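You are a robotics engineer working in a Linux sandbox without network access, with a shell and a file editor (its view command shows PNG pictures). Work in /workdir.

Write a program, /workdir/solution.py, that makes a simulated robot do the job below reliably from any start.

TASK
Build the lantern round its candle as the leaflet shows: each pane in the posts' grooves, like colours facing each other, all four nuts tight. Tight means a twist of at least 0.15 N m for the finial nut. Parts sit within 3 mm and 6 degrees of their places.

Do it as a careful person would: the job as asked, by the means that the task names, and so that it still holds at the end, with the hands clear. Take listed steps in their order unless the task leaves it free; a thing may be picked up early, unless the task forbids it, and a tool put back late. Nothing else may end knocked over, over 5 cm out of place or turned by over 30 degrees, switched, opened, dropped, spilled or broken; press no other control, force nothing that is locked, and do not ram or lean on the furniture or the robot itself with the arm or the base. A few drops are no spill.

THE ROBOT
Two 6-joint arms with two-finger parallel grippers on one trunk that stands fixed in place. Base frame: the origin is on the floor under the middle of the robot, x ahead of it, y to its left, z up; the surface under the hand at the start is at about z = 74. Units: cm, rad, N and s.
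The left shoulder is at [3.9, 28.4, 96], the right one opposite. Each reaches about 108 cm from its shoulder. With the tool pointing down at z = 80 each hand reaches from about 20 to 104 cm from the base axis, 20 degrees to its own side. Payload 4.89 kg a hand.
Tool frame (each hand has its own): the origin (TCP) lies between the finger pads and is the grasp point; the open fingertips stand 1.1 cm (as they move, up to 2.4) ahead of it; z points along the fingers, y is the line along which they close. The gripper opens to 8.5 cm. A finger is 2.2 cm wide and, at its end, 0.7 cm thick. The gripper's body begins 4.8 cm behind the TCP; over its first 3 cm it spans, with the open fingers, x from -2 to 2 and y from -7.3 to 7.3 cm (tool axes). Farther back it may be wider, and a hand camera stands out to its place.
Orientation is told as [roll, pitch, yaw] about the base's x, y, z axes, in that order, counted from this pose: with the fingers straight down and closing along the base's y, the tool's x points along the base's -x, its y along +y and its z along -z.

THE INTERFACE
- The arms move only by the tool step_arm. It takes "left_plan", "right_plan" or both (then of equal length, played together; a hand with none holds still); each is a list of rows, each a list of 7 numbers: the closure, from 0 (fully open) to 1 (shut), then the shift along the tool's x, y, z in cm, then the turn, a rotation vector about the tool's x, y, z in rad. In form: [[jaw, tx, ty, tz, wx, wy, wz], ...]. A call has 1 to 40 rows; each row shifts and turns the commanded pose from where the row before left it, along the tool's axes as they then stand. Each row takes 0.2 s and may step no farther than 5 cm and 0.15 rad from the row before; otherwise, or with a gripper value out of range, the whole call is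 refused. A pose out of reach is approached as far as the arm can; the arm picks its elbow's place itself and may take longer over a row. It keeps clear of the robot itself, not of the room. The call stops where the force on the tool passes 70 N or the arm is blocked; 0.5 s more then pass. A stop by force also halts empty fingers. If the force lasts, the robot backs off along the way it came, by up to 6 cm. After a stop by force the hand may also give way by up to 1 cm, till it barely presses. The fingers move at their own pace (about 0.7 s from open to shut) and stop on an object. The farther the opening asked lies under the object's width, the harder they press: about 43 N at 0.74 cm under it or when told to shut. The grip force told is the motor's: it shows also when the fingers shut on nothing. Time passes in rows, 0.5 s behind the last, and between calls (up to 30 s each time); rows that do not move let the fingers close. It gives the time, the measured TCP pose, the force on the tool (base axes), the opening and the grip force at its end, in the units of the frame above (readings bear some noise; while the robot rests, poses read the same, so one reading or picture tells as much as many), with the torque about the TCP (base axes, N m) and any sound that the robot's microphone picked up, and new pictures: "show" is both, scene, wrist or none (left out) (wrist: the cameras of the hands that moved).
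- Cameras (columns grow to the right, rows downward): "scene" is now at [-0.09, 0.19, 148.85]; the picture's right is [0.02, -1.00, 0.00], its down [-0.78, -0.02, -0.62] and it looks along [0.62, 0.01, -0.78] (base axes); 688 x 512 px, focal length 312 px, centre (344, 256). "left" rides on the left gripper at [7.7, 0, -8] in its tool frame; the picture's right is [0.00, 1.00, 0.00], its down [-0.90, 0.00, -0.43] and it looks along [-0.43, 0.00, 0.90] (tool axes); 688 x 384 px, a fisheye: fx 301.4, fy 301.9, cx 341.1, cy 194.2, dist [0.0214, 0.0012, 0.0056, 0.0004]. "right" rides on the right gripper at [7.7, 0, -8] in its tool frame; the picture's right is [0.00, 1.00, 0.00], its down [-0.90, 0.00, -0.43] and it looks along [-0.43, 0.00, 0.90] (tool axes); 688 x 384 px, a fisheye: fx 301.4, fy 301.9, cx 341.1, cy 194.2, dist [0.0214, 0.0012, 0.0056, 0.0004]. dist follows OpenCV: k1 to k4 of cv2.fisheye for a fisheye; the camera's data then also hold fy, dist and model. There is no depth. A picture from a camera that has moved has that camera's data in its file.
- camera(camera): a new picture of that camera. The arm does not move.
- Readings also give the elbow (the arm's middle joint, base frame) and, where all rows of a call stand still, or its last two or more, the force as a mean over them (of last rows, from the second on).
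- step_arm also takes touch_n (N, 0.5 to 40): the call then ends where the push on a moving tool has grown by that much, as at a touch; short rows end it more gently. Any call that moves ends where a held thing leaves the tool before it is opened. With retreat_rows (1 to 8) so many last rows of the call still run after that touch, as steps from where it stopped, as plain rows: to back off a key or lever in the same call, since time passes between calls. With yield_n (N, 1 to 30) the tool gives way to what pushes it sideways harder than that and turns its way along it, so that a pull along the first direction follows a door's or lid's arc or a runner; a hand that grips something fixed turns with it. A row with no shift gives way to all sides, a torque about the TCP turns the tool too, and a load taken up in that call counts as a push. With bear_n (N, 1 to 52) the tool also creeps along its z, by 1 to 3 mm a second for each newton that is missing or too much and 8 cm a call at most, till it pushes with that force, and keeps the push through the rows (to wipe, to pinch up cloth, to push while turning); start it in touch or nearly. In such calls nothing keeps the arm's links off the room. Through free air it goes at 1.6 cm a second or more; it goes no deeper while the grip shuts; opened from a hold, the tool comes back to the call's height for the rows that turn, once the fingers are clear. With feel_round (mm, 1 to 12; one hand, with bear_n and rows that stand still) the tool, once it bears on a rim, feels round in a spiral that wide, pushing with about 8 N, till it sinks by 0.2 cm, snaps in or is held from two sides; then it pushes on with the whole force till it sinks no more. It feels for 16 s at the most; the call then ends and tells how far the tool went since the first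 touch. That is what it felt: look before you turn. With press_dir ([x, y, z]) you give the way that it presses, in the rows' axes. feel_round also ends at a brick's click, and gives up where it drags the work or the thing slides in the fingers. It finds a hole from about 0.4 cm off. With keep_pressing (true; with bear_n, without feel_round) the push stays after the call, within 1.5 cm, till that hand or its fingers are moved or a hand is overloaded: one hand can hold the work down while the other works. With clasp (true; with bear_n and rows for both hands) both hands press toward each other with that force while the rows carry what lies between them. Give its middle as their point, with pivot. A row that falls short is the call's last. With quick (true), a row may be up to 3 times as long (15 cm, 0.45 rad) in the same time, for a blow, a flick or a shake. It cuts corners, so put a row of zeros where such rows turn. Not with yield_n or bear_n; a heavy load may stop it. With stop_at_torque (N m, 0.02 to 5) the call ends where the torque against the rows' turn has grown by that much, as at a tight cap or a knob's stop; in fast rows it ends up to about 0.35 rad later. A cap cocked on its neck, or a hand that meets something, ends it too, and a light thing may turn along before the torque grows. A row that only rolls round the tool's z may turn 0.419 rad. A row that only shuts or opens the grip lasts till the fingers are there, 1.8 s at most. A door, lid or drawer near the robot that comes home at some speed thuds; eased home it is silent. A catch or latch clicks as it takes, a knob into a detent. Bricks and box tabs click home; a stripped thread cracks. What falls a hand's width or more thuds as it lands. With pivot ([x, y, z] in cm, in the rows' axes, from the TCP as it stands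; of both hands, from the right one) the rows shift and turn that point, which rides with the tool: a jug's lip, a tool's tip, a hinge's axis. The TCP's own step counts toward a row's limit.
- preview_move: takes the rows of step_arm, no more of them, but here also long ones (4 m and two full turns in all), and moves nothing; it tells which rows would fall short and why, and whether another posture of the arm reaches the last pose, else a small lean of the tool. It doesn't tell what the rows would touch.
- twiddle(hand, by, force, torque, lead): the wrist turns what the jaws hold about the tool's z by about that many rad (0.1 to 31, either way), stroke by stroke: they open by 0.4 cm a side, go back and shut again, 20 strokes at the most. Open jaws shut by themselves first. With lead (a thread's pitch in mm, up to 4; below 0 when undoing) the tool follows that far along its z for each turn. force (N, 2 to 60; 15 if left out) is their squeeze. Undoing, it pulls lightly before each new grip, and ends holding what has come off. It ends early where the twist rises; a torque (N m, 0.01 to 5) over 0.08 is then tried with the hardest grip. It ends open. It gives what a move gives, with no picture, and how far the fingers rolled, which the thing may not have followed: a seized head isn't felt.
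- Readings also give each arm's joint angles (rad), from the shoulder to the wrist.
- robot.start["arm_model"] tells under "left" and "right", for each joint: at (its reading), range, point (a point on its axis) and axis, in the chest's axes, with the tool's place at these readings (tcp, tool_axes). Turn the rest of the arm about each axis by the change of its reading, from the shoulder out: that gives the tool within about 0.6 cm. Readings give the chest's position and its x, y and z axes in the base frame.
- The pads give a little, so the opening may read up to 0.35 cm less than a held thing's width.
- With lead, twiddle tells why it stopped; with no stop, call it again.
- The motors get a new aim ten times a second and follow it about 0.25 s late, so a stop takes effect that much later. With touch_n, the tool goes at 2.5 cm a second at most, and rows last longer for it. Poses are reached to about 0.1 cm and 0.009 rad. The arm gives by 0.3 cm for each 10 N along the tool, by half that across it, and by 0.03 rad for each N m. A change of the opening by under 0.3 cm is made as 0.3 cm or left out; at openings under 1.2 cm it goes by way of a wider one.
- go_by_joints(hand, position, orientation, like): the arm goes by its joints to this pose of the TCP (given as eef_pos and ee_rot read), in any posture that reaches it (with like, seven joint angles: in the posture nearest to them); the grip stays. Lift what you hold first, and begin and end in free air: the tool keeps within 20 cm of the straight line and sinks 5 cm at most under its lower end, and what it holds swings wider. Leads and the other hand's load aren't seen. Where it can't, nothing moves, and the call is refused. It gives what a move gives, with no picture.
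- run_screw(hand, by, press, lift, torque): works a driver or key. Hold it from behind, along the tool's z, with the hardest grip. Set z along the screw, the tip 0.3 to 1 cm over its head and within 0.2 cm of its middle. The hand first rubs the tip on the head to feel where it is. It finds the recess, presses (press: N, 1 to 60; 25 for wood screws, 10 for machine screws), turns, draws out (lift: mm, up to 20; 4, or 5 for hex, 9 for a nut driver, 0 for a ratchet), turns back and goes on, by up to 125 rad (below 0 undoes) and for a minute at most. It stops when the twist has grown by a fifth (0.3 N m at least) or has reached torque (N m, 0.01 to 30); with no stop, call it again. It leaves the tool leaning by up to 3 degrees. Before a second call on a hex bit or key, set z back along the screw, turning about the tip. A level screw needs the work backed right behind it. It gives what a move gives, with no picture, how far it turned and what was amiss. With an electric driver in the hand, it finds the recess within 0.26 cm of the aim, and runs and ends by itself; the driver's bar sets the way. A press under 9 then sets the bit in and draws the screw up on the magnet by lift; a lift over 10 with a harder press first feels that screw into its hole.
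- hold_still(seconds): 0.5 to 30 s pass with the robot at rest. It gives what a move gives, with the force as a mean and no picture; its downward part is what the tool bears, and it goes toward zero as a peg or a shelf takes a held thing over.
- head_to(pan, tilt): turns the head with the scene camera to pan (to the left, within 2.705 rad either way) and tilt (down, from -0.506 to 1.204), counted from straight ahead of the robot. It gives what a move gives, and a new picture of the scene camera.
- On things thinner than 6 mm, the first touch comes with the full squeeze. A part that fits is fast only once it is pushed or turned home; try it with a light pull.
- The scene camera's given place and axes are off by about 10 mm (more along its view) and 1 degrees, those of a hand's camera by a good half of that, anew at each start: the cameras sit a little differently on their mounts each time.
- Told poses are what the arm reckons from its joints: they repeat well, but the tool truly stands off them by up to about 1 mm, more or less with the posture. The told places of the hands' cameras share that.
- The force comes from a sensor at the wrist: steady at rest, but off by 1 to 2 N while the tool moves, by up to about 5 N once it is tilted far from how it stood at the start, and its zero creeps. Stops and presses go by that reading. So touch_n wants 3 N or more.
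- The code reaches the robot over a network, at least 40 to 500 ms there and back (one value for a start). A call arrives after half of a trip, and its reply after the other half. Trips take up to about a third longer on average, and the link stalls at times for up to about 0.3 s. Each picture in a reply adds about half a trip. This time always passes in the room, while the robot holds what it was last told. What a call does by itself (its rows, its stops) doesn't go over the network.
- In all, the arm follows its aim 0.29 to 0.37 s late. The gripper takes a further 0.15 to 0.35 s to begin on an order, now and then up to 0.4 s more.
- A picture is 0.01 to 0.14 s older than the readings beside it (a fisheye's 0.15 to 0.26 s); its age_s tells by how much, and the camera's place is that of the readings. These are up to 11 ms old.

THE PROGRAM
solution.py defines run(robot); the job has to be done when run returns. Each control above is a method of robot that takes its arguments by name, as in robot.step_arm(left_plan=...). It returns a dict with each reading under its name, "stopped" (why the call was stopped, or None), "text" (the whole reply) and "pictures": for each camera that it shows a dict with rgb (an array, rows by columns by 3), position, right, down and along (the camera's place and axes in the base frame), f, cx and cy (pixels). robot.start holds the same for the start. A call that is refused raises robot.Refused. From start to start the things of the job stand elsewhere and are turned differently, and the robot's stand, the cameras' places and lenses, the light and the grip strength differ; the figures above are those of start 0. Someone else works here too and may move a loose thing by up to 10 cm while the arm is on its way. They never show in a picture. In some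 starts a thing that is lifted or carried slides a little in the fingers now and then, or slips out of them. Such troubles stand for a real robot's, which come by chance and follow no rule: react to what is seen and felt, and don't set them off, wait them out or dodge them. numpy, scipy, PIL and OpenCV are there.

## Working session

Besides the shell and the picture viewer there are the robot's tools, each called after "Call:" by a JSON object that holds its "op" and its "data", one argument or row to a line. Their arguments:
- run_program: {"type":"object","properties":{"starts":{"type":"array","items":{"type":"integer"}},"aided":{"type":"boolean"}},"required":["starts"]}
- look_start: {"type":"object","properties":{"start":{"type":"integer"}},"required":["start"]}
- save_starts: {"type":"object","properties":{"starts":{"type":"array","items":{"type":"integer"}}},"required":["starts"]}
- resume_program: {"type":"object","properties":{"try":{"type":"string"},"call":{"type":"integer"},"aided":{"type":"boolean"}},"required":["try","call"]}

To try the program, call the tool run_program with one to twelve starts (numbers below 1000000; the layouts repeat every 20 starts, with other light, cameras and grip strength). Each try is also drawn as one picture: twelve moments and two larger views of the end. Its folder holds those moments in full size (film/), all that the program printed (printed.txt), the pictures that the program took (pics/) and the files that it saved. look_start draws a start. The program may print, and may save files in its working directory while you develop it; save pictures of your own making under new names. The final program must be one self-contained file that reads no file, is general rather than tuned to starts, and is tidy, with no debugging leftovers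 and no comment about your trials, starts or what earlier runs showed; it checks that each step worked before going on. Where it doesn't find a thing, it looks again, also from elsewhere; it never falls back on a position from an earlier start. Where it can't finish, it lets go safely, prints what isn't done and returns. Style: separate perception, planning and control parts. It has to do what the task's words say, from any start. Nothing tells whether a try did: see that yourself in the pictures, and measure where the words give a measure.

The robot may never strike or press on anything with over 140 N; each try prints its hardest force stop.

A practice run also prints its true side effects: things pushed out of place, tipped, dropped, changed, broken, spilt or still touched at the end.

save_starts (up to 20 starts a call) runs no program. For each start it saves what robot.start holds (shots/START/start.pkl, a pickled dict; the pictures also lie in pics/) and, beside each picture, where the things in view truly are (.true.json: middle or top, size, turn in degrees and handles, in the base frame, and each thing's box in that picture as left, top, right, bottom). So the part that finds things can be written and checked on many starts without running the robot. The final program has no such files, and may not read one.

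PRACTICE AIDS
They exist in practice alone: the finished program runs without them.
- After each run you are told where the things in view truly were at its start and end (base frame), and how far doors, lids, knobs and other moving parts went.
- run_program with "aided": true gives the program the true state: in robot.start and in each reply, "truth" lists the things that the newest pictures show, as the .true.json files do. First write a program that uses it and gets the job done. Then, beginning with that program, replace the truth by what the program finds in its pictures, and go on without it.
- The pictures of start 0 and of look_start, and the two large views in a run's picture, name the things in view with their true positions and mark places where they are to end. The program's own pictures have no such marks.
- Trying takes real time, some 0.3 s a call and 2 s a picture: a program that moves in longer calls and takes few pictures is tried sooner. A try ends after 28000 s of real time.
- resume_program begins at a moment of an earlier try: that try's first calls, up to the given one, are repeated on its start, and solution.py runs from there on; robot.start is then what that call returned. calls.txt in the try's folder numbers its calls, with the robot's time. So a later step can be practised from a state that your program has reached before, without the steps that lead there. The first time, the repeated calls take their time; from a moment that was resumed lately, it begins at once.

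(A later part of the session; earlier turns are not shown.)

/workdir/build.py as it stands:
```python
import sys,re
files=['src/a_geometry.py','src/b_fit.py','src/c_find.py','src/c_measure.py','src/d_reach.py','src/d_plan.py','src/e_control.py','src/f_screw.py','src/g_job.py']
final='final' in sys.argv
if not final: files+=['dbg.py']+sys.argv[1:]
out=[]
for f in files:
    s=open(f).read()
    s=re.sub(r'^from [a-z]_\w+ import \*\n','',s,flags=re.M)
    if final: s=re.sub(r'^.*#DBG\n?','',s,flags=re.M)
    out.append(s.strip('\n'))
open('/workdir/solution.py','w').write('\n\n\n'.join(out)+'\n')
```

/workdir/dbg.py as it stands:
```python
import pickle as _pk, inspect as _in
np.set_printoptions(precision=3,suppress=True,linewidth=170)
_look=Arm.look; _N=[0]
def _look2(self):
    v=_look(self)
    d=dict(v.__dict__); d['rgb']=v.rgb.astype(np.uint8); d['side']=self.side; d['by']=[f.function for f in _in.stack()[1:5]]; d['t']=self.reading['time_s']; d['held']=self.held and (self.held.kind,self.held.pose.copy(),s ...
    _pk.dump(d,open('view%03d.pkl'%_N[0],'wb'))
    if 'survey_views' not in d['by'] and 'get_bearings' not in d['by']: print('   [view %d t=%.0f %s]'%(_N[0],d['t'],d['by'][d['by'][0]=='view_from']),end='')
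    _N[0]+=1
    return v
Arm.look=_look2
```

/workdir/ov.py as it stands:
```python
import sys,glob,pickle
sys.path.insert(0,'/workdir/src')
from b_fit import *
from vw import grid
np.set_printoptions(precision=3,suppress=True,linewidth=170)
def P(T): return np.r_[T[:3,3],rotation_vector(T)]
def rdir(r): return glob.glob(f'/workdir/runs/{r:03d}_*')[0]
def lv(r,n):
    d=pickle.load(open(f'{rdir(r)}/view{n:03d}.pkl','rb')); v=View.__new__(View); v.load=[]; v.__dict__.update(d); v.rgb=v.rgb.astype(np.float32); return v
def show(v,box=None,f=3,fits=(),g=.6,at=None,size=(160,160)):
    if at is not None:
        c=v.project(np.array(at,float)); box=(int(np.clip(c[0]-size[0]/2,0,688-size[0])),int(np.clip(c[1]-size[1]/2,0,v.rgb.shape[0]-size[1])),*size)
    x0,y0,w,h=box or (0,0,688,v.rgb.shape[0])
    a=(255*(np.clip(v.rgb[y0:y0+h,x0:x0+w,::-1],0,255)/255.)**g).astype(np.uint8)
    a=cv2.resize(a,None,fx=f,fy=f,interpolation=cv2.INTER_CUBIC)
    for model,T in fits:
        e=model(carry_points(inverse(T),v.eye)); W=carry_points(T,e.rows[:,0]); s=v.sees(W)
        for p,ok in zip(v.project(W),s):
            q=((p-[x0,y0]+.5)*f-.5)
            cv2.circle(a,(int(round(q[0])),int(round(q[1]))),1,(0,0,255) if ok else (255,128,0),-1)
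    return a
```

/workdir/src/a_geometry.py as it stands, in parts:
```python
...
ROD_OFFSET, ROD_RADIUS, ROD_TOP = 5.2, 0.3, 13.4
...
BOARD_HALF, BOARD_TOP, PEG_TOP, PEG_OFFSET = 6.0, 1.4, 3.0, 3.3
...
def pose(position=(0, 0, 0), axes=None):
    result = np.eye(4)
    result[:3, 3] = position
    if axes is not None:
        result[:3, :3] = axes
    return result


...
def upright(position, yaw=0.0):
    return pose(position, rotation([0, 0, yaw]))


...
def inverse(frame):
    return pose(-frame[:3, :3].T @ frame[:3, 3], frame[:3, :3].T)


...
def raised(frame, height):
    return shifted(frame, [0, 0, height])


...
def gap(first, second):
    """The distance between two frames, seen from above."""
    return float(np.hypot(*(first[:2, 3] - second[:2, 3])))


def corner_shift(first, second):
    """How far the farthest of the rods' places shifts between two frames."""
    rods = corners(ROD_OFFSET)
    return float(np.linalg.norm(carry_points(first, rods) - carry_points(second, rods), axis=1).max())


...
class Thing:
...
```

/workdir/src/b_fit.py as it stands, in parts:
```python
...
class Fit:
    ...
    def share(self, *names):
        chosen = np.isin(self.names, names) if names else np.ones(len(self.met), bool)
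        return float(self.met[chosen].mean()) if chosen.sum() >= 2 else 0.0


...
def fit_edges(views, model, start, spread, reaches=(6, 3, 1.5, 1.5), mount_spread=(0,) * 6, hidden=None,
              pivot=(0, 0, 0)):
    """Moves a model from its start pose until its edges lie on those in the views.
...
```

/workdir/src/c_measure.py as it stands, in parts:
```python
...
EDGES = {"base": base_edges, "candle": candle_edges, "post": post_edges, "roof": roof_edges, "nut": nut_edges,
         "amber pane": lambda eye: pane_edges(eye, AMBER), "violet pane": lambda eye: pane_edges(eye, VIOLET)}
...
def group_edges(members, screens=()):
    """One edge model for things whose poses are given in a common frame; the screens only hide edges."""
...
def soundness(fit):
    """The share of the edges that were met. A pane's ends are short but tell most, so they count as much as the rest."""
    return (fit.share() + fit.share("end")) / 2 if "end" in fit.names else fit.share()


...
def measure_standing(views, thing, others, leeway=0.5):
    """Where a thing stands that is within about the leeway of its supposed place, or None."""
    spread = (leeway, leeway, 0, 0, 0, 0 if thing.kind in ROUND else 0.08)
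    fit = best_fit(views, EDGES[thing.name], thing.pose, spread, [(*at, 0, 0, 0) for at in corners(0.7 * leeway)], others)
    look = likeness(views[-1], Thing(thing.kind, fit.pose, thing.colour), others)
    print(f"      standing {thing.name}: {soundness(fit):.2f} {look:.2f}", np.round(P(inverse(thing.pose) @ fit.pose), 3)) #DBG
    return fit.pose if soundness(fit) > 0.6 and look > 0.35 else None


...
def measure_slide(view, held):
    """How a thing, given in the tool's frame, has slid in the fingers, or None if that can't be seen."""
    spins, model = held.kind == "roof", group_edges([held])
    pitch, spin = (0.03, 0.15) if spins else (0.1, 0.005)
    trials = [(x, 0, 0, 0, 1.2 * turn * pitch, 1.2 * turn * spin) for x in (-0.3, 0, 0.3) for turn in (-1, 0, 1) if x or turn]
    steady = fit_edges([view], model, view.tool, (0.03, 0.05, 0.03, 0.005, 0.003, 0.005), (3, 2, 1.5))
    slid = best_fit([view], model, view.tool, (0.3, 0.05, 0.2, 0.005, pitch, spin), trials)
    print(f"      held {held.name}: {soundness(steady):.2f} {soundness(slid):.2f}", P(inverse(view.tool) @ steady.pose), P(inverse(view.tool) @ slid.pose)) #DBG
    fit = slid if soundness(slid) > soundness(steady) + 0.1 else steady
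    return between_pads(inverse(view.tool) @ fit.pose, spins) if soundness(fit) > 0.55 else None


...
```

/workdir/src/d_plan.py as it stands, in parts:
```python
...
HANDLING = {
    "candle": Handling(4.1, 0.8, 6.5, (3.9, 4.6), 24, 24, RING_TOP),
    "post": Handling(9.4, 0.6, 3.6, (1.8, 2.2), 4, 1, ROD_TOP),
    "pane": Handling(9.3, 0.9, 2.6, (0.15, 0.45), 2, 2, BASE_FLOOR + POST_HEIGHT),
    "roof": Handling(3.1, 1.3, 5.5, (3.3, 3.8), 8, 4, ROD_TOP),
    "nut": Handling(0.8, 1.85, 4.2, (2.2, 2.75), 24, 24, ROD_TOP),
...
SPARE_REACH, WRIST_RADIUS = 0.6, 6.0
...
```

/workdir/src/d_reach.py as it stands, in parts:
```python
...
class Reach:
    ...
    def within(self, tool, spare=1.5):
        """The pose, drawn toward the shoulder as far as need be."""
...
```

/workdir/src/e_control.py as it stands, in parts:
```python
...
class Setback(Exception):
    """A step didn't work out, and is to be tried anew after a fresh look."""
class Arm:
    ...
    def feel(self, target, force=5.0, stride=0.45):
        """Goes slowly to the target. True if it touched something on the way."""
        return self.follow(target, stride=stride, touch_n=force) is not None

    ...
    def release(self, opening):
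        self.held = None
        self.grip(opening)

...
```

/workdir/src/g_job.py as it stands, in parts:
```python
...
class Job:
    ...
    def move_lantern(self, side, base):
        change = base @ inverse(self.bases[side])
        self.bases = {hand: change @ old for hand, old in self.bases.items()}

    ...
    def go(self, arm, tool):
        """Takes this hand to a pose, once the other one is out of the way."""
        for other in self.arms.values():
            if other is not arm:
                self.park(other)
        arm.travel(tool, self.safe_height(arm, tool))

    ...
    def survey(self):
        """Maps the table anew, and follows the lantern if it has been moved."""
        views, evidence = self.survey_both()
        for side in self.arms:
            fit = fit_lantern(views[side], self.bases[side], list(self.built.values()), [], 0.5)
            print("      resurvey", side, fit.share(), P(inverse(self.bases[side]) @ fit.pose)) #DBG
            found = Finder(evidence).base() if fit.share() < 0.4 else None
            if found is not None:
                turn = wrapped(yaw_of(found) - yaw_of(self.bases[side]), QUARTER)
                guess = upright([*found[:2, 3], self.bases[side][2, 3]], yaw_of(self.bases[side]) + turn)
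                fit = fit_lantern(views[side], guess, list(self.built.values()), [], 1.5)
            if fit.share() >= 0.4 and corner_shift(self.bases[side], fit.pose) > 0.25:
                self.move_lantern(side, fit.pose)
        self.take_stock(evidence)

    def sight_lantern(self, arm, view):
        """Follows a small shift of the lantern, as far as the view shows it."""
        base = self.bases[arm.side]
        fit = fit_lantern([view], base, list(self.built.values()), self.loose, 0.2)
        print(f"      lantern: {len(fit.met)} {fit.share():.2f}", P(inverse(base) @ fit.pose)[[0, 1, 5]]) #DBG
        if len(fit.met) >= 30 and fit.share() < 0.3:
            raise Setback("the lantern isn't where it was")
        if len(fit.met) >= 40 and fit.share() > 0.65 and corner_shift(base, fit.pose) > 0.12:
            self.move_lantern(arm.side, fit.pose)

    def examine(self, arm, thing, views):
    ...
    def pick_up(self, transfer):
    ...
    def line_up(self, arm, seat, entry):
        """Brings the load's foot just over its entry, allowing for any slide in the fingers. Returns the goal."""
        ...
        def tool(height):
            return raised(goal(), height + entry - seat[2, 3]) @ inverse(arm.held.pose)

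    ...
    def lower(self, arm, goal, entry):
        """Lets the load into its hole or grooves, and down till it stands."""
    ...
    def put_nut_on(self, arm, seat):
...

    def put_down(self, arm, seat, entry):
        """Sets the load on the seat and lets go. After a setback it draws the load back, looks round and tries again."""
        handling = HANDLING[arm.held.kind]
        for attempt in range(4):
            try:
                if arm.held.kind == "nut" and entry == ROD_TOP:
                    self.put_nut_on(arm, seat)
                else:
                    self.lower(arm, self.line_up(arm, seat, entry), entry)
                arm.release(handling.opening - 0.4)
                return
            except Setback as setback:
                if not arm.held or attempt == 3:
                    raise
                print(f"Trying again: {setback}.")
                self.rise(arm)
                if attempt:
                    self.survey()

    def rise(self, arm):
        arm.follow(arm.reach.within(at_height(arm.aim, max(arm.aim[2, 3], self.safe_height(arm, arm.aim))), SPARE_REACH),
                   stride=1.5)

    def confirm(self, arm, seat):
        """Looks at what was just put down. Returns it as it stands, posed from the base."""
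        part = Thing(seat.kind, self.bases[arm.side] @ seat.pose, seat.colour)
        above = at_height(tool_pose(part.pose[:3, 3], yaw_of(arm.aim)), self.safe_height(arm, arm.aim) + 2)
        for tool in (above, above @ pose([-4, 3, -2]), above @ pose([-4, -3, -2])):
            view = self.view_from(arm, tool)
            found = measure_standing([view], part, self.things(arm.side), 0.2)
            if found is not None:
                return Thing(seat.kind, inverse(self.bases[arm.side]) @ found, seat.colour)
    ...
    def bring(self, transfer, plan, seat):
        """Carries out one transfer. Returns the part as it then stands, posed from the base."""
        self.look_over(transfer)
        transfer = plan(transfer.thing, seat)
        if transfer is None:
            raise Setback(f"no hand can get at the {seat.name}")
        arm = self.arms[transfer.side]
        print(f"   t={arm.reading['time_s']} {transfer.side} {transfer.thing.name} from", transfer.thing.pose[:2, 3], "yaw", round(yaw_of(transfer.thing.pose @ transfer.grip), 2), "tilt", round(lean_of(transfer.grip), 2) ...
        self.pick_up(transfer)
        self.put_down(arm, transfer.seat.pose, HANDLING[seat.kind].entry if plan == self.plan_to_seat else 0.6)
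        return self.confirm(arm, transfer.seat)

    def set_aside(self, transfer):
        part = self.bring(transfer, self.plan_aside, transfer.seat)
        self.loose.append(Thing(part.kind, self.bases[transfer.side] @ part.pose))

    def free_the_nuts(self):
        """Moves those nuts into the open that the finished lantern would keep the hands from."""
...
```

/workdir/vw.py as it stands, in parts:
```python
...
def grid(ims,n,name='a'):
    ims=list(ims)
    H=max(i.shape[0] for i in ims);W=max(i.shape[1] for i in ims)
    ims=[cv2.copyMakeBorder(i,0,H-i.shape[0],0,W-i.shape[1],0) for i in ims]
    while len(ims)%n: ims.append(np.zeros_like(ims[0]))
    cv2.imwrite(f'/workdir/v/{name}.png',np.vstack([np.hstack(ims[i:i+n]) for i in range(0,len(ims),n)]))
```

View /workdir/runs/018_start0/film.png

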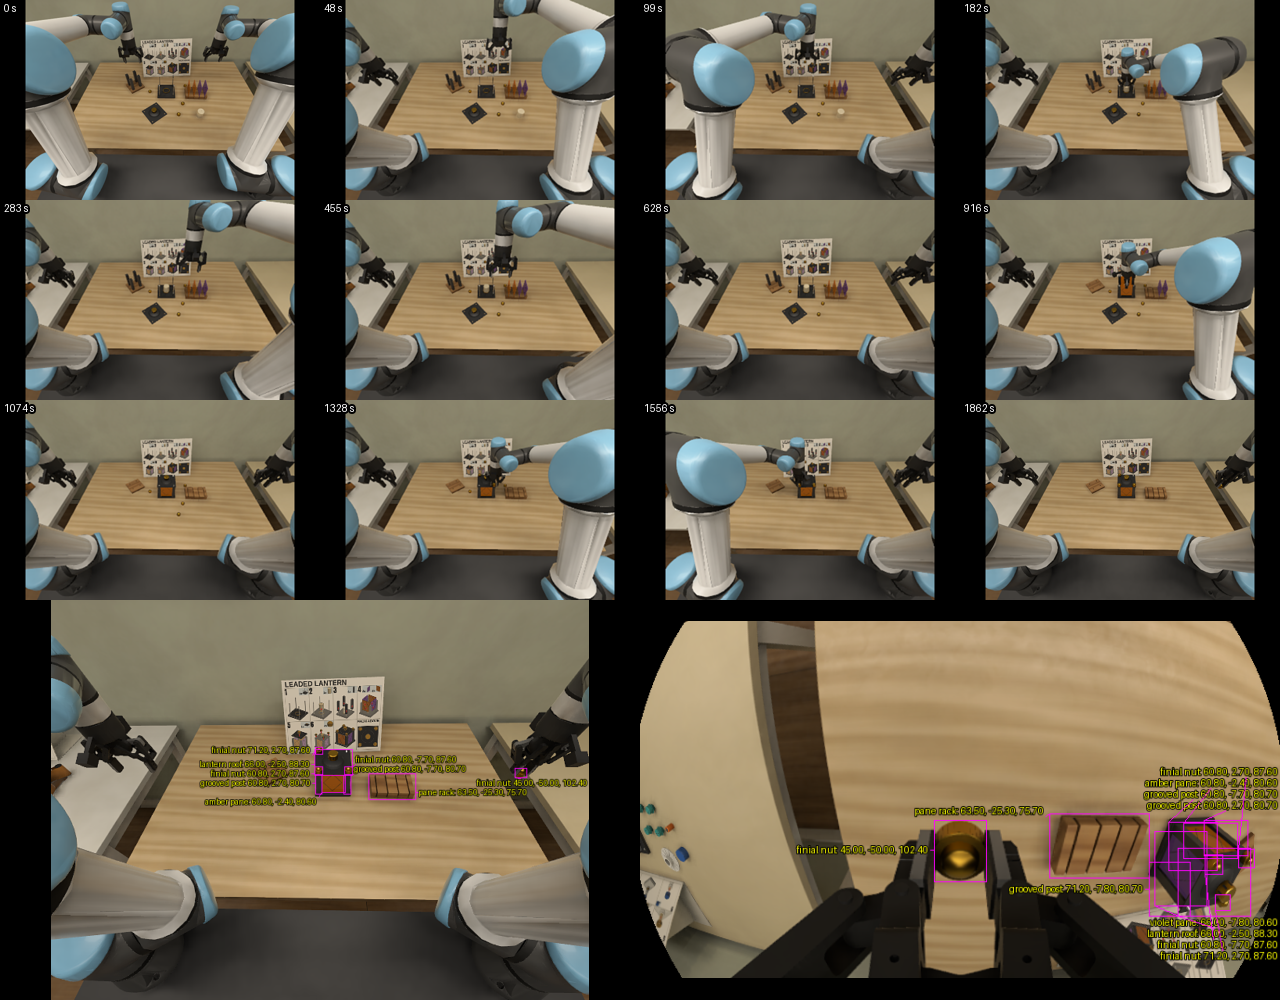

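```bash
cd /workdir && cut -c1-190 runs/018_start0/printed.txt | awk '/view 134/{f=1} f' | grep -v "^board\|^rack\|^posts\|^pane\|stock" | head -130
```

```text
   [view 134 t=979 pick_up]      standing violet pane: 0.96 1.00 [0.007 0.02  0.    0.    0.    0.001]
   [view 135 t=993 line_up]      held violet pane: 0.97 0.98 [-0.012  0.032  0.027  0.002 -0.011  0.001] [-0.125  0.034  0.314  0.002 -0.012  0.001]
      lantern: 373 0.82 [ 0.028  0.002 -0.   ]
   [view 136 t=995 line_up]      held violet pane: 0.64 1.00 [-0.011  0.031  0.009  0.002 -0.001  0.001] [-0.145  0.033  0.326  0.002 -0.004  0.001]
   [view 137 t=997 line_up]      held violet pane: 0.99 0.99 [0.018 0.035 0.002 0.002 0.006 0.001] [-0.051  0.035  0.2    0.002  0.012  0.002]
      lowered 6 -0.3067580454889054 [-0.35  0.41  2.49]
   [view 138 t=1021 confirm]      standing violet pane: 1.00 1.00 [ 0.     0.005  0.     0.     0.    -0.003]
      seated [-0.    -0.005  0.     0.     0.     3.139]
   [view 139 t=1034 look_over]      standing roof: 0.99 0.82 [ 0.143  0.053  0.     0.     0.    -0.014]
   t=1033.7 left roof from [46.077  6.131] yaw -0.12 tilt 0.0 to [ 0.   0.  12.2]
   [view 140 t=1039 pick_up]      standing roof: 0.99 0.78 [0.001 0.009 0.    0.    0.    0.   ]
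   [view 141 t=1052 line_up]      held roof: 0.96 0.95 [-0.045 -0.007  0.055 -0.007  0.002  0.001] [-0.05  -0.007  0.057 -0.007  0.002  0.001]
      lantern: 0 0.00 [0. 0. 0.]
   [view 142 t=1054 line_up]      held roof: 0.92 0.92 [-0.005  0.004 -0.006 -0.004  0.001 -0.   ] [-0.007  0.004 -0.006 -0.004  0.001 -0.   ]
   [view 143 t=1064 confirm]      standing roof: 0.90 0.74 [ 0.012  0.057  0.     0.     0.    -0.003]
      seated [ 0.012  0.057  0.     0.     0.    -0.003]
   [view 144 t=1081 look_over]      standing nut: 1.00 1.00 [0.009 0.053 0.    0.    0.    0.   ]
   t=1081.0 right nut from [ 44.509 -10.947] yaw -0.0 tilt 0.0 to [ 5.2  5.2 12.5]
   [view 145 t=1088 pick_up]      standing nut: 1.00 0.96 [-0.003 -0.007  0.     0.     0.     0.   ]
   [view 146 t=1105 line_up]      held nut: 0.79 0.88 [-0.044  0.042 -0.018 -0.001 -0.001  0.   ] [-0.408  0.022  0.231  0.     0.115  0.006]
      lantern: 163 0.75 [-0.079  0.002 -0.   ]
   [view 147 t=1107 line_up]      held nut: 0.55 0.88 [ 0.049 -0.003  0.054  0.     0.001 -0.   ] [-0.599  0.029  0.327  0.     0.184 -0.   ]
   [view 148 t=1111 line_up]      held nut: 0.74 0.81 [ 0.027  0.037  0.012 -0.001  0.    -0.   ] [ 0.037  0.04   0.047 -0.001 -0.01  -0.   ]
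      nut touch [-0.111  0.037  0.316]
      stroke 0.81 [71.67  2.48 89.69] [-1.2  0.2  1.7] 0.0 2.49 stopped in row 3 (right hand): the torque grew by the amount asked; the commanded pose is now the measured one
      pull True [71.66  2.47 89.7 ] [-1.5  0.  -1. ]
      stroke 5.2 [71.25  2.66 89.17] [-0.6 -2.9  3.3] 0.0 2.4 None
      stroke 5.2 [71.23  2.63 89.13] [0.2 0.3 2.5] -0.01 2.55 None
      stroke 5.21 [71.25  2.62 89.08] [ 2.5 -1.3  0.4] 0.01 2.52 None
      stroke 5.2 [71.21  2.61 89.14] [ 3.1 -0.9  2.5] 0.0 2.4 None
      stroke 5.2 [71.24  2.61 89.12] [0.1 0.2 2.7] -0.05 2.55 None
      stroke 5.21 [71.29  2.71 89.06] [3.1 1.2 0. ] -0.01 2.4 None
      stroke 5.2 [71.22  2.63 89.11] [-0.3  0.8  2.6] -0.01 2.55 None
      stroke 1.18 [71.28  2.7  89.17] [-1.1 -0.2  1. ] -0.33 2.4 stopped in row 5 (right hand): the torque grew by the amount asked; the commanded pose is now the measured one
      tighten -0.02      tighten -0.13      tighten 0.21      tighten 0.35
      turned 38.413000000000004
   [view 149 t=1235 confirm]      standing nut: 0.73 0.98 [-0.005 -0.003  0.     0.     0.     0.   ]
      seated [-0.002 -0.006  0.     0.     0.     0.785]
   [view 150 t=1246 look_over]      standing nut: 0.67 1.00 [ 0.174 -0.121  0.     0.     0.     0.   ]
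   t=1245.7 right nut from [ 53.924 -14.621] yaw 3.14 tilt 0.0 to [-5.2 -5.2 12.5]
   [view 151 t=1253 pick_up]      standing nut: 1.00 0.97 [ 0.001 -0.059  0.     0.     0.     0.   ]
   [view 152 t=1266 line_up]      held nut: 0.91 0.94 [-0.035  0.027  0.051 -0.001 -0.     0.   ] [-0.143  0.024  0.145 -0.001  0.018  0.   ]
      lantern: 151 0.49 [-0.012  0.021  0.002]
   [view 153 t=1270 line_up]      held nut: 0.65 0.83 [ 0.011  0.037  0.012 -0.001  0.    -0.   ] [-0.291  0.007  0.216 -0.     0.05  -0.006]
   [view 154 t=1272 line_up]      held nut: 0.80 0.87 [ 0.013  0.003  0.001 -0.     0.     0.   ] [-0.01   0.017 -0.112 -0.001  0.041  0.006]
      nut touch [-0.074 -0.027  0.547]
      stroke 5.21 [60.91 -7.75 89.64] [-6.3  3.7  1.8] 0.02 2.4 None
      pull True [60.91 -7.75 89.64] [-3.5  1.2  1.4]
      stroke 5.21 [60.82 -7.72 89.13] [0.  0.4 3.3] 0.0 2.55 None
      stroke 5.2 [60.83 -7.71 89.1 ] [-0.8  0.6  0.3] -0.03 2.52 None
      stroke 5.2 [60.84 -7.7  89.1 ] [-0.2  0.4  2.7] 0.0 2.4 None
      stroke 5.2 [60.83 -7.73 89.16] [-1.  -2.8  2.2] -0.01 2.61 None
      stroke 5.21 [60.83 -7.69 89.1 ] [0.1 0.1 3. ] -0.01 2.4 None
      stroke 5.21 [60.83 -7.71 89.12] [-0.1  0.9  2.7] -0.01 2.55 None
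      stroke 2.53 [60.83 -7.7  89.14] [-0.4  0.6  0.2] -0.24 2.4 stopped in row 8 (right hand): the torque grew by the amount asked; the commanded pose is now the measured one
      tighten 0.22      tighten 0.3
      turned 38.967999999999996
   [view 155 t=1385 confirm]      standing nut: 0.73 0.97 [-0.038  0.074  0.     0.     0.     0.   ]
      seated [-0.038  0.074  0.     0.     0.     0.   ]
   [view 156 t=1402 look_over]      standing nut: 1.00 1.00 [0.146 0.136 0.    0.    0.    0.   ]
   t=1402.2 left nut from [65.896 10.636] yaw -1.57 tilt 0.0 to [-5.2  5.2 12.5]
   [view 157 t=1410 pick_up]      standing nut: 1.00 0.96 [0.036 0.006 0.    0.    0.    0.   ]
   [view 158 t=1429 line_up]      held nut: 0.88 0.93 [-0.057 -0.     0.039  0.    -0.001  0.   ] [-0.139  0.003  0.113  0.     0.013 -0.   ]
      lantern: 73 0.93 [0.025 0.01  0.   ]
   [view 159 t=1431 line_up]      held nut: 0.70 0.83 [-0.009  0.001  0.025  0.     0.     0.   ] [-0.173  0.005  0.021  0.     0.072  0.006]
   [view 160 t=1433 line_up]      held nut: 0.79 0.83 [-0.005  0.003  0.005  0.    -0.    -0.   ] [-0.043  0.004  0.006  0.     0.015  0.006]
      nut touch [-0.041  0.01   0.566]
      stroke -5.2 [60.84  2.54 89.54] [0.3 5.3 1.7] 0.05 2.43 None
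      pull True [60.85  2.54 89.54] [ 1.4  5.  -0.9]
      stroke -5.21 [60.72  2.65 89.07] [ 1.6 -0.2  1.5] 0.02 2.55 None
      stroke -5.2 [60.72  2.65 89.11] [ 1.1  0.6 -0.9] -0.03 2.52 None
      stroke -5.2 [60.75  2.67 89.  ] [ 1.8  0.3 -1.2] -0.01 2.4 None
      stroke -5.2 [60.77  2.65 89.07] [1.7 0.1 0.9] 0.04 2.61 None
      stroke -5.21 [60.75  2.66 89.12] [2.1 0.6 1.7] 0.02 2.4 None
      stroke -5.21 [60.69  2.68 89.05] [ 1.7 -2.8 -1.5] 0.01 2.55 None
      stroke -2.08 [60.78  2.66 89.1 ] [ 2.3 -0.2 -1.3] -0.34 2.4 stopped in row 7 (left hand): the torque grew by the amount asked; the commanded pose is now the measured one
      tighten 0.02      tighten 0.0      tighten -0.1      tighten -0.2      tighten 0.18      tighten 0.23      tighten 0.33
      turned 38.518
   [view 161 t=1561 confirm]      standing nut: 0.79 1.00 [0.036 0.002 0.    0.    0.    0.   ]
      seated [-0.024 -0.027  0.    -0.    -0.    -2.356]
   [view 162 t=1578 look_over]      standing nut: 1.00 1.00 [ 0.041 -0.19   0.     0.     0.     0.   ]
   t=1577.5 right nut from [ 72.541 -18.44 ] yaw -0.0 tilt 0.0 to [ 5.2 -5.2 12.5]
   [view 163 t=1585 pick_up]      standing nut: 1.00 0.98 [0.005 0.026 0.    0.    0.    0.   ]
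   [view 164 t=1601 line_up]      held nut: 0.72 0.88 [-0.017  0.018 -0.024 -0.001 -0.     0.   ] [-0.325  0.026  0.415 -0.001  0.041 -0.006]
      lantern: 135 0.73 [-0.005 -0.084  0.011]
   [view 165 t=1603 line_up]      held nut: 0.60 0.81 [-0.009  0.023  0.008 -0.001 -0.    -0.   ] [ 0.374  0.043  0.04  -0.001 -0.128 -0.   ]
   [view 166 t=1605 line_up]      held nut: 0.65 0.88 [-0.02   0.004 -0.01   0.    -0.001  0.   ] [-0.623  0.     0.057 -0.     0.195  0.006]
   [view 167 t=1608 line_up]      held nut: 0.85 0.85 [ 0.021  0.011  0.021 -0.001  0.001  0.   ] [ 0.003  0.01   0.071 -0.    -0.004 -0.006]
      nut touch [0.013 0.008 0.418]
      stroke 5.21 [71.71 -7.88 90.03] [-3.4  0.6  3.2] -0.01 2.52 None
      pull False [71.8  -7.91 90.33] [-0.38  0.78 -0.71]
Trying again: the nut hasn't caught its thread.
   [view 168 t=1636 line_up]      held nut: 0.83 0.94 [ 0.037  0.029  0.01  -0.001  0.    -0.   ] [ 0.204  0.029  0.057 -0.001 -0.072 -0.   ]
      lantern: 162 0.70 [-0.009 -0.004  0.002]
   [view 169 t=1639 line_up]      held nut: 0.69 0.83 [-0.025  0.012 -0.009 -0.001 -0.001 -0.   ] [-0.253 -0.001 -0.044 -0.001  0.085  0.   ]
   [view 170 t=1641 line_up]      held nut: 0.77 0.79 [ 0.007  0.01   0.01  -0.001  0.     0.   ] [ 0.028  0.009  0.063 -0.    -0.019 -0.006]
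      nut touch [0.045 0.013 0.395]
      stroke 5.2 [71.72 -7.84 89.94] [-1.3  1.5  2.5] 0.0 2.43 None
      pull False [71.81 -7.93 90.32] [-0.14  0.66 -0.64]
Trying again: the nut hasn't caught its thread.
      resurvey left 0.7938144329896907 [ 0.025  0.096  0.     0.     0.    -0.013]
      resurvey right 0.784452296819788 [-0.015  0.018  0.     0.     0.    -0.01 ]
   [view 183 t=1735 line_up]      held nut: 0.74 0.81 [-0.035  0.024 -0.03  -0.001 -0.002 -0.   ] [ 0.076  0.026  0.025 -0.    -0.055  0.006]
      lantern: 166 0.70 [-0.017 -0.01   0.002]
   [view 184 t=1738 line_up]      held nut: 0.77 0.80 [-0.023 -0.002 -0.014 -0.    -0.001  0.   ] [-0.048  0.     0.022 -0.001  0.001  0.   ]
      nut touch [ 0.052 -0.025  0.421]
      stroke 5.2 [71.85 -7.97 90.02] [-0.2  0.3  0.4] -0.02 2.4 None
      pull False [71.85 -7.96 90.38] [-0.6   0.79 -0.59]
Trying again: the nut hasn't caught its thread.
      resurvey left 0.7457795431976166 [ 0.035  0.108  0.     0.     0.    -0.011]
      resurvey right 0.724172517552658 [ 0.001  0.032  0.     0.     0.    -0.007]
   [view 197 t=1834 line_up]      held nut: 0.71 0.81 [ 0.029  0.025  0.006 -0.001  0.    -0.   ] [ 0.222  0.02   0.116 -0.    -0.095 -0.006]
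      lantern: 165 0.71 [-0.024 -0.017  0.002]
   [view 198 t=1837 line_up]      held nut: 0.77 0.80 [-0.028 -0.002 -0.014 -0.    -0.001  0.   ] [-0.042 -0.004  0.037 -0.    -0.009  0.   ]
      nut touch [-0.001 -0.031  0.408]
      stroke 5.2 [71.84 -8.01 90.01] [-0.5  0.3  2.5] -0.03 2.4 None
      pull False [71.93 -7.98 90.39] [-0.33  0.62 -0.55]
Stopping: the nut hasn't caught its thread. Not in place: nut.
```

```bash
cd /workdir && cat > m21.py <<'E'
from ov import *
from c_measure import *
ims=[]
for n in (146,147,152,158,164,165):
    v=lv(18,n); k,hp,c=v.held
    T=v.tool@hp
    ims.append(show(v,at=T[:3,3]+[0,0,1],size=(140,130),f=3,g=.7))
grid(ims,3)
E
cat vw.py; python3 m21.py
```

```text
import pickle,cv2,numpy as np
def load(r): 
    import glob
    return pickle.load(open(glob.glob(f'/workdir/runs/{r:03d}_*/shots.pkl')[0],'rb'))
def z(im,x0,y0,w,h,f,g=.6):
    a=im[y0:y0+h,x0:x0+w,::-1]
    a=(255*(a/255.)**g).astype(np.uint8)
    return cv2.resize(a,None,fx=f,fy=f,interpolation=cv2.INTER_CUBIC)
def grid(ims,n,name='a'):
    ims=list(ims)
    H=max(i.shape[0] for i in ims);W=max(i.shape[1] for i in ims)
    ims=[cv2.copyMakeBorder(i,0,H-i.shape[0],0,W-i.shape[1],0) for i in ims]
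    while len(ims)%n: ims.append(np.zeros_like(ims[0]))
    cv2.imwrite(f'/workdir/v/{name}.png',np.vstack([np.hstack(ims[i:i+n]) for i in range(0,len(ims),n)]))
```

View /workdir/v/a.png

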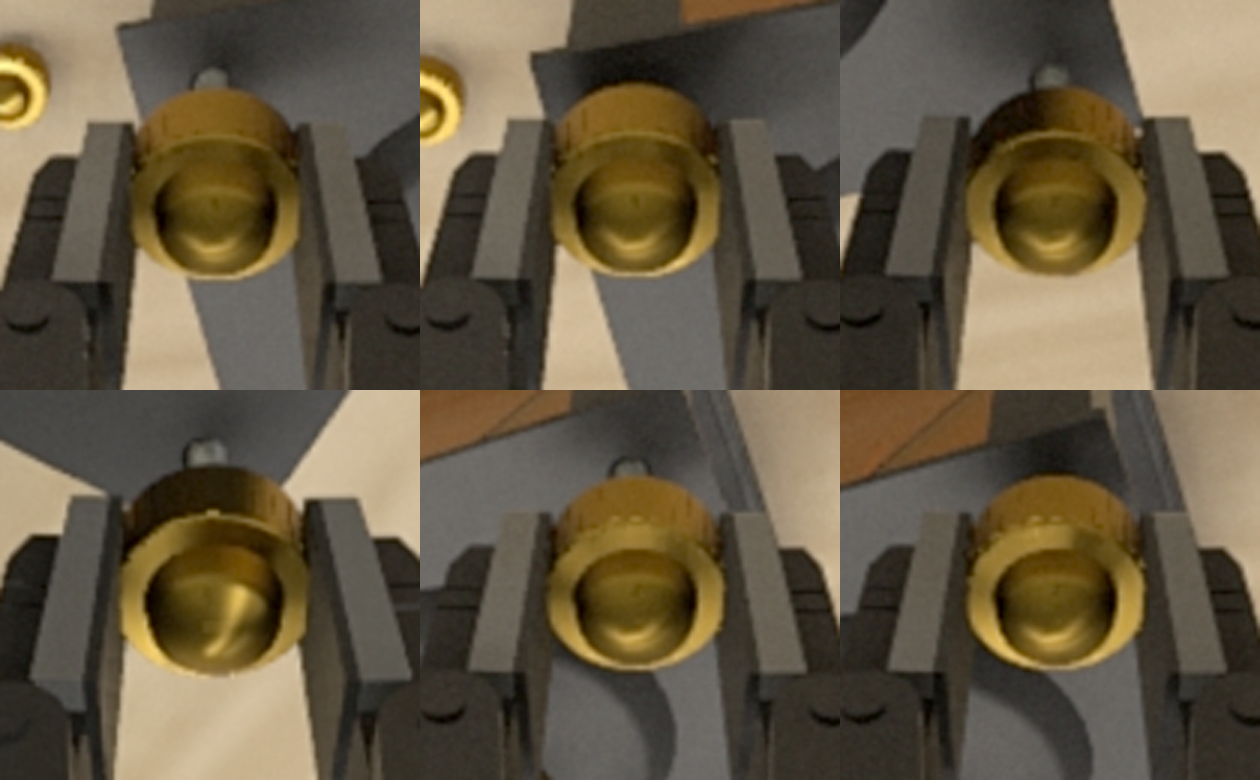

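```bash
cd /workdir && cat > m22.py <<'E'
from ov import *
from c_measure import *
ims=[]
def s(n,T,name,size=(140,130),up=1):
    v=lv(18,n); ims.append(show(v,at=T[:3,3]+[0,0,up],size=size,f=3,g=.7,fits=[(EDGES[name],T)]))
s(150,upright([53.924,-14.621,74.02]),'nut')
s(151,upright([53.924,-14.68,74.02]),'nut')
s(25,upright([44.11,-25.18,74.02]),'candle',up=4)
s(30,upright([67.716,24.367,75.42],-2.49),'post',up=9)
s(89,upright([71.15,2.65,75.22],0.0),'post',up=9)
s(149,upright([71.2,2.68,86.52],0.0),'nut')
grid(ims,3)
E
python3 m22.py
```

```text
(no output)
```

View /workdir/v/a.png

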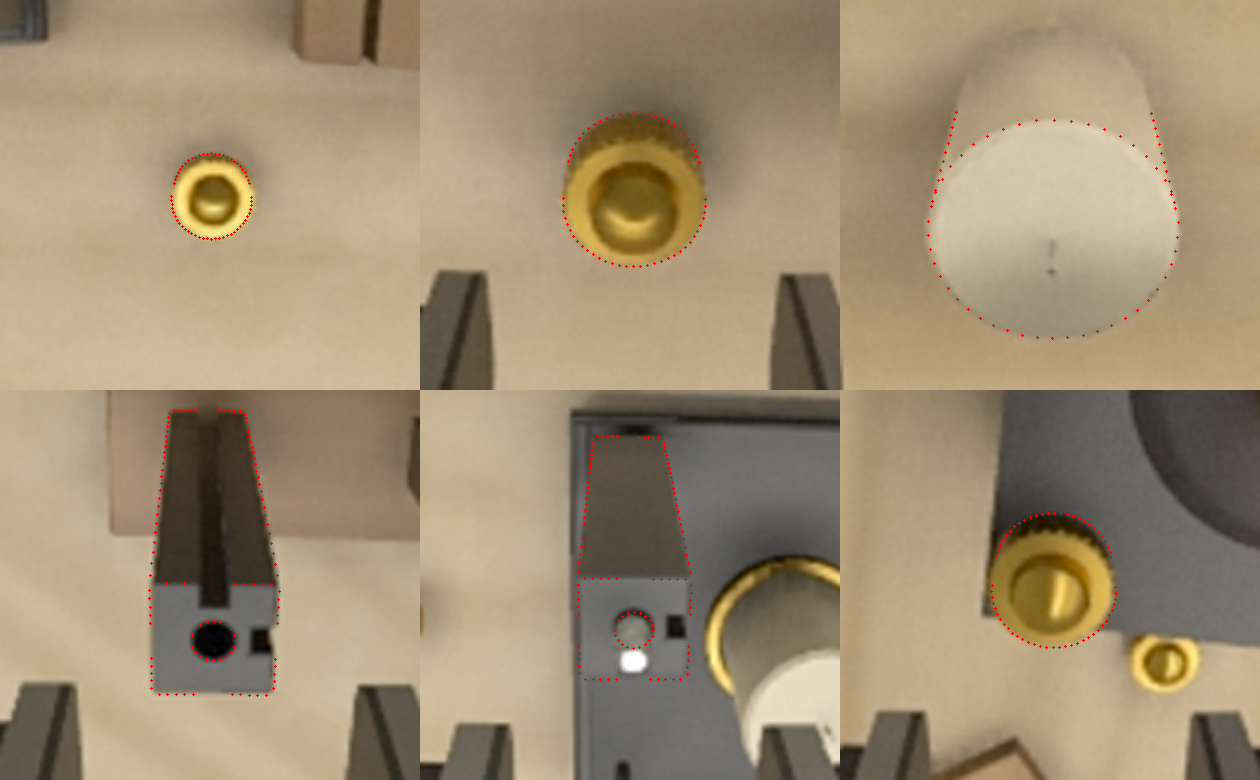

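```bash
cd /workdir && cat > m23.py <<'E'
from ov import *
from c_measure import *
import sys
for n in (146,147,148,152,153,154,158,159,160,164,165,166,167,168,169,170):
    v=lv(18,n); k,hp,c=v.held
    if n in (146,152,158,164): h0=hp
    model=group_edges([Thing('nut',h0)])
    f=fit_edges([v],model,v.tool,(0.3,0.05,0.03,0.005,0.003,0.005),(8,4,2,1.5))
    g=fit_edges([v],model,v.tool,(0.3,0.05,0.3,0.005,0.003,0.005),(8,4,2,1.5))
    print(n,round(f.share(),2),P(inverse(v.tool)@f.pose)[:3],round(g.share(),2),P(inverse(v.tool)@g.pose)[:3])
E
python3 m23.py
```

```text
146 0.83 [-0.064  0.042  0.006] 0.77 [-0.267  0.027  0.381]
147 0.5 [ 0.073 -0.022  0.002] 0.53 [-0.046 -0.011  0.137]
148 0.42 [ 0.079 -0.064  0.008] 0.61 [-0.331  0.039  0.495]
152 0.92 [-0.051  0.026  0.068] 0.94 [-0.116  0.022  0.163]
153 0.64 [0.022 0.037 0.012] 0.67 [-0.024  0.037  0.065]
154 0.66 [0.011 0.044 0.02 ] 0.83 [-0.168  0.009  0.23 ]
158 0.88 [-0.077  0.001  0.062] 0.93 [-0.121  0.003  0.129]
159 0.7 [-0.048 -0.001  0.04 ] 0.81 [-0.12  -0.001  0.133]
160 0.79 [-0.056 -0.003  0.042] 0.81 [-0.128  0.003  0.147]
164 0.76 [-0.026  0.017 -0.011] 0.9 [-0.272  0.028  0.471]
165 0.65 [-0.065 -0.006 -0.003] 0.77 [-0.449  0.032  0.675]
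166 0.43 [0.115 0.01  0.001] 0.78 [-0.437  0.014  0.624]
167 0.89 [-0.068  0.004 -0.006] 0.81 [-0.379  0.025  0.609]
168 0.8 [ 0.002  0.022 -0.053] 0.94 [-0.275  0.03   0.501]
169 0.83 [-0.076  0.004  0.008] 0.78 [-0.376  0.018  0.59 ]
170 0.89 [-0.067  0.009 -0.016] 0.8 [-0.379  0.022  0.614]
```

```bash
cd /workdir && python3 - <<'E'
import re
def sub(f,a,b):
    s=open(f).read(); assert s.count(a)==1,(f,a,s.count(a)); open(f,'w').write(s.replace(a,b))
sub('src/c_measure.py','''    return fit.pose if soundness(fit) > 0.6 and look > 0.35 else None
''','''    return fit.pose if soundness(fit) > (0.6 if look > 0.5 and thing.kind != "pane" else 0.8) else None
''')
sub('src/c_measure.py','''    spins, model = held.kind == "roof", group_edges([held])
''','''    spins, model = held.kind == "roof", group_edges([held])
    if held.kind == "nut":                          # too like a ball to tell a shift from a tilt
        fit = fit_edges([view], model, view.tool, (0.3, 0.05, 0, 0, 0, 0), (8, 4, 2, 1.5))
        print(f"      held nut: {soundness(fit):.2f}", P(inverse(view.tool) @ fit.pose)[:2]) #DBG
        return pose() if gap(fit.pose, view.tool) < 0.17 else None
''')
sub('src/g_job.py','''        """Follows a small shift of the lantern, as far as the view shows it."""
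''','''        """Checks that the lantern stands where it did, as far as the view shows it."""
''')
sub('src/g_job.py','''        if len(fit.met) >= 30 and fit.share() < 0.3:
            raise Setback("the lantern isn't where it was")
        if len(fit.met) >= 40 and fit.share() > 0.65 and corner_shift(base, fit.pose) > 0.12:
            self.move_lantern(arm.side, fit.pose)
''','''        if len(fit.met) >= 30 and (fit.share() < 0.3 or corner_shift(base, fit.pose) > 0.5):
            raise Setback("the lantern isn't where it was")
''')
sub('src/g_job.py','corner_shift(self.bases[side], fit.pose) > 0.25','corner_shift(self.bases[side], fit.pose) > 0.4')
s=open('src/g_job.py').read()
a=s.index('    def put_down(self'); b=s.index('    def rise(self')
s=s[:a]+'''    def put_down(self, arm, seat, entry):
        """Sets the load on the seat and lets go. After a setback it draws the load back and tries once more."""
        handling = HANDLING[arm.held.kind]
        for last in (False, True):
            try:
                if arm.held.kind == "nut" and entry == ROD_TOP:
                    self.put_nut_on(arm, seat)
                else:
                    self.lower(arm, self.line_up(arm, seat, entry), entry)
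                arm.release(handling.opening - 0.4)
                return
            except Setback as setback:
                if last or not arm.held:
                    raise
                print(f"Trying again: {setback}.")
                self.rise(arm)

    def put_back(self, arm, origin):
        """Returns the load to where it was taken from."""
        kind, base = arm.held.kind, self.bases[arm.side]
        self.rise(arm)
        if kind == "post":
            self.put_down(arm, inverse(base) @ origin, PEG_TOP)
            return
        tool = origin @ inverse(arm.held.pose)
        self.go(arm, arm.reach.within(raised(tool, 4), SPARE_REACH))
        arm.feel(raised(tool, 0.8), 6)
        arm.feel(raised(tool, -0.8), 5, 0.15)
        arm.release(HANDLING[kind].opening - 0.4)

'''+s[b:]
open('src/g_job.py','w').write(s)
sub('src/g_job.py','''        self.pick_up(transfer)
        self.put_down(arm, transfer.seat.pose, HANDLING[seat.kind].entry if plan == self.plan_to_seat else 0.6)
''','''        self.pick_up(transfer)
        try:
            self.put_down(arm, transfer.seat.pose, HANDLING[seat.kind].entry if plan == self.plan_to_seat else 0.6)
        except Setback:
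            if arm.held:
                print("      putting back") #DBG
                self.put_back(arm, transfer.thing.pose)
            raise
''')
E
cat >> dbg.py <<'E'
import builtins as _b, io as _io
def print(*a,**k):
    s=_io.StringIO(); _b.print(*a,file=s,**k); s=s.getvalue()
    open('log.txt','a').write(s)
    if s.startswith(('Trying','Looking','Stopping','The ')): _b.print(s[:110],end='' if len(s)<=110 else '\n')
E
python3 build.py && python3 -c "import solution"
```

```text
(no output)
```

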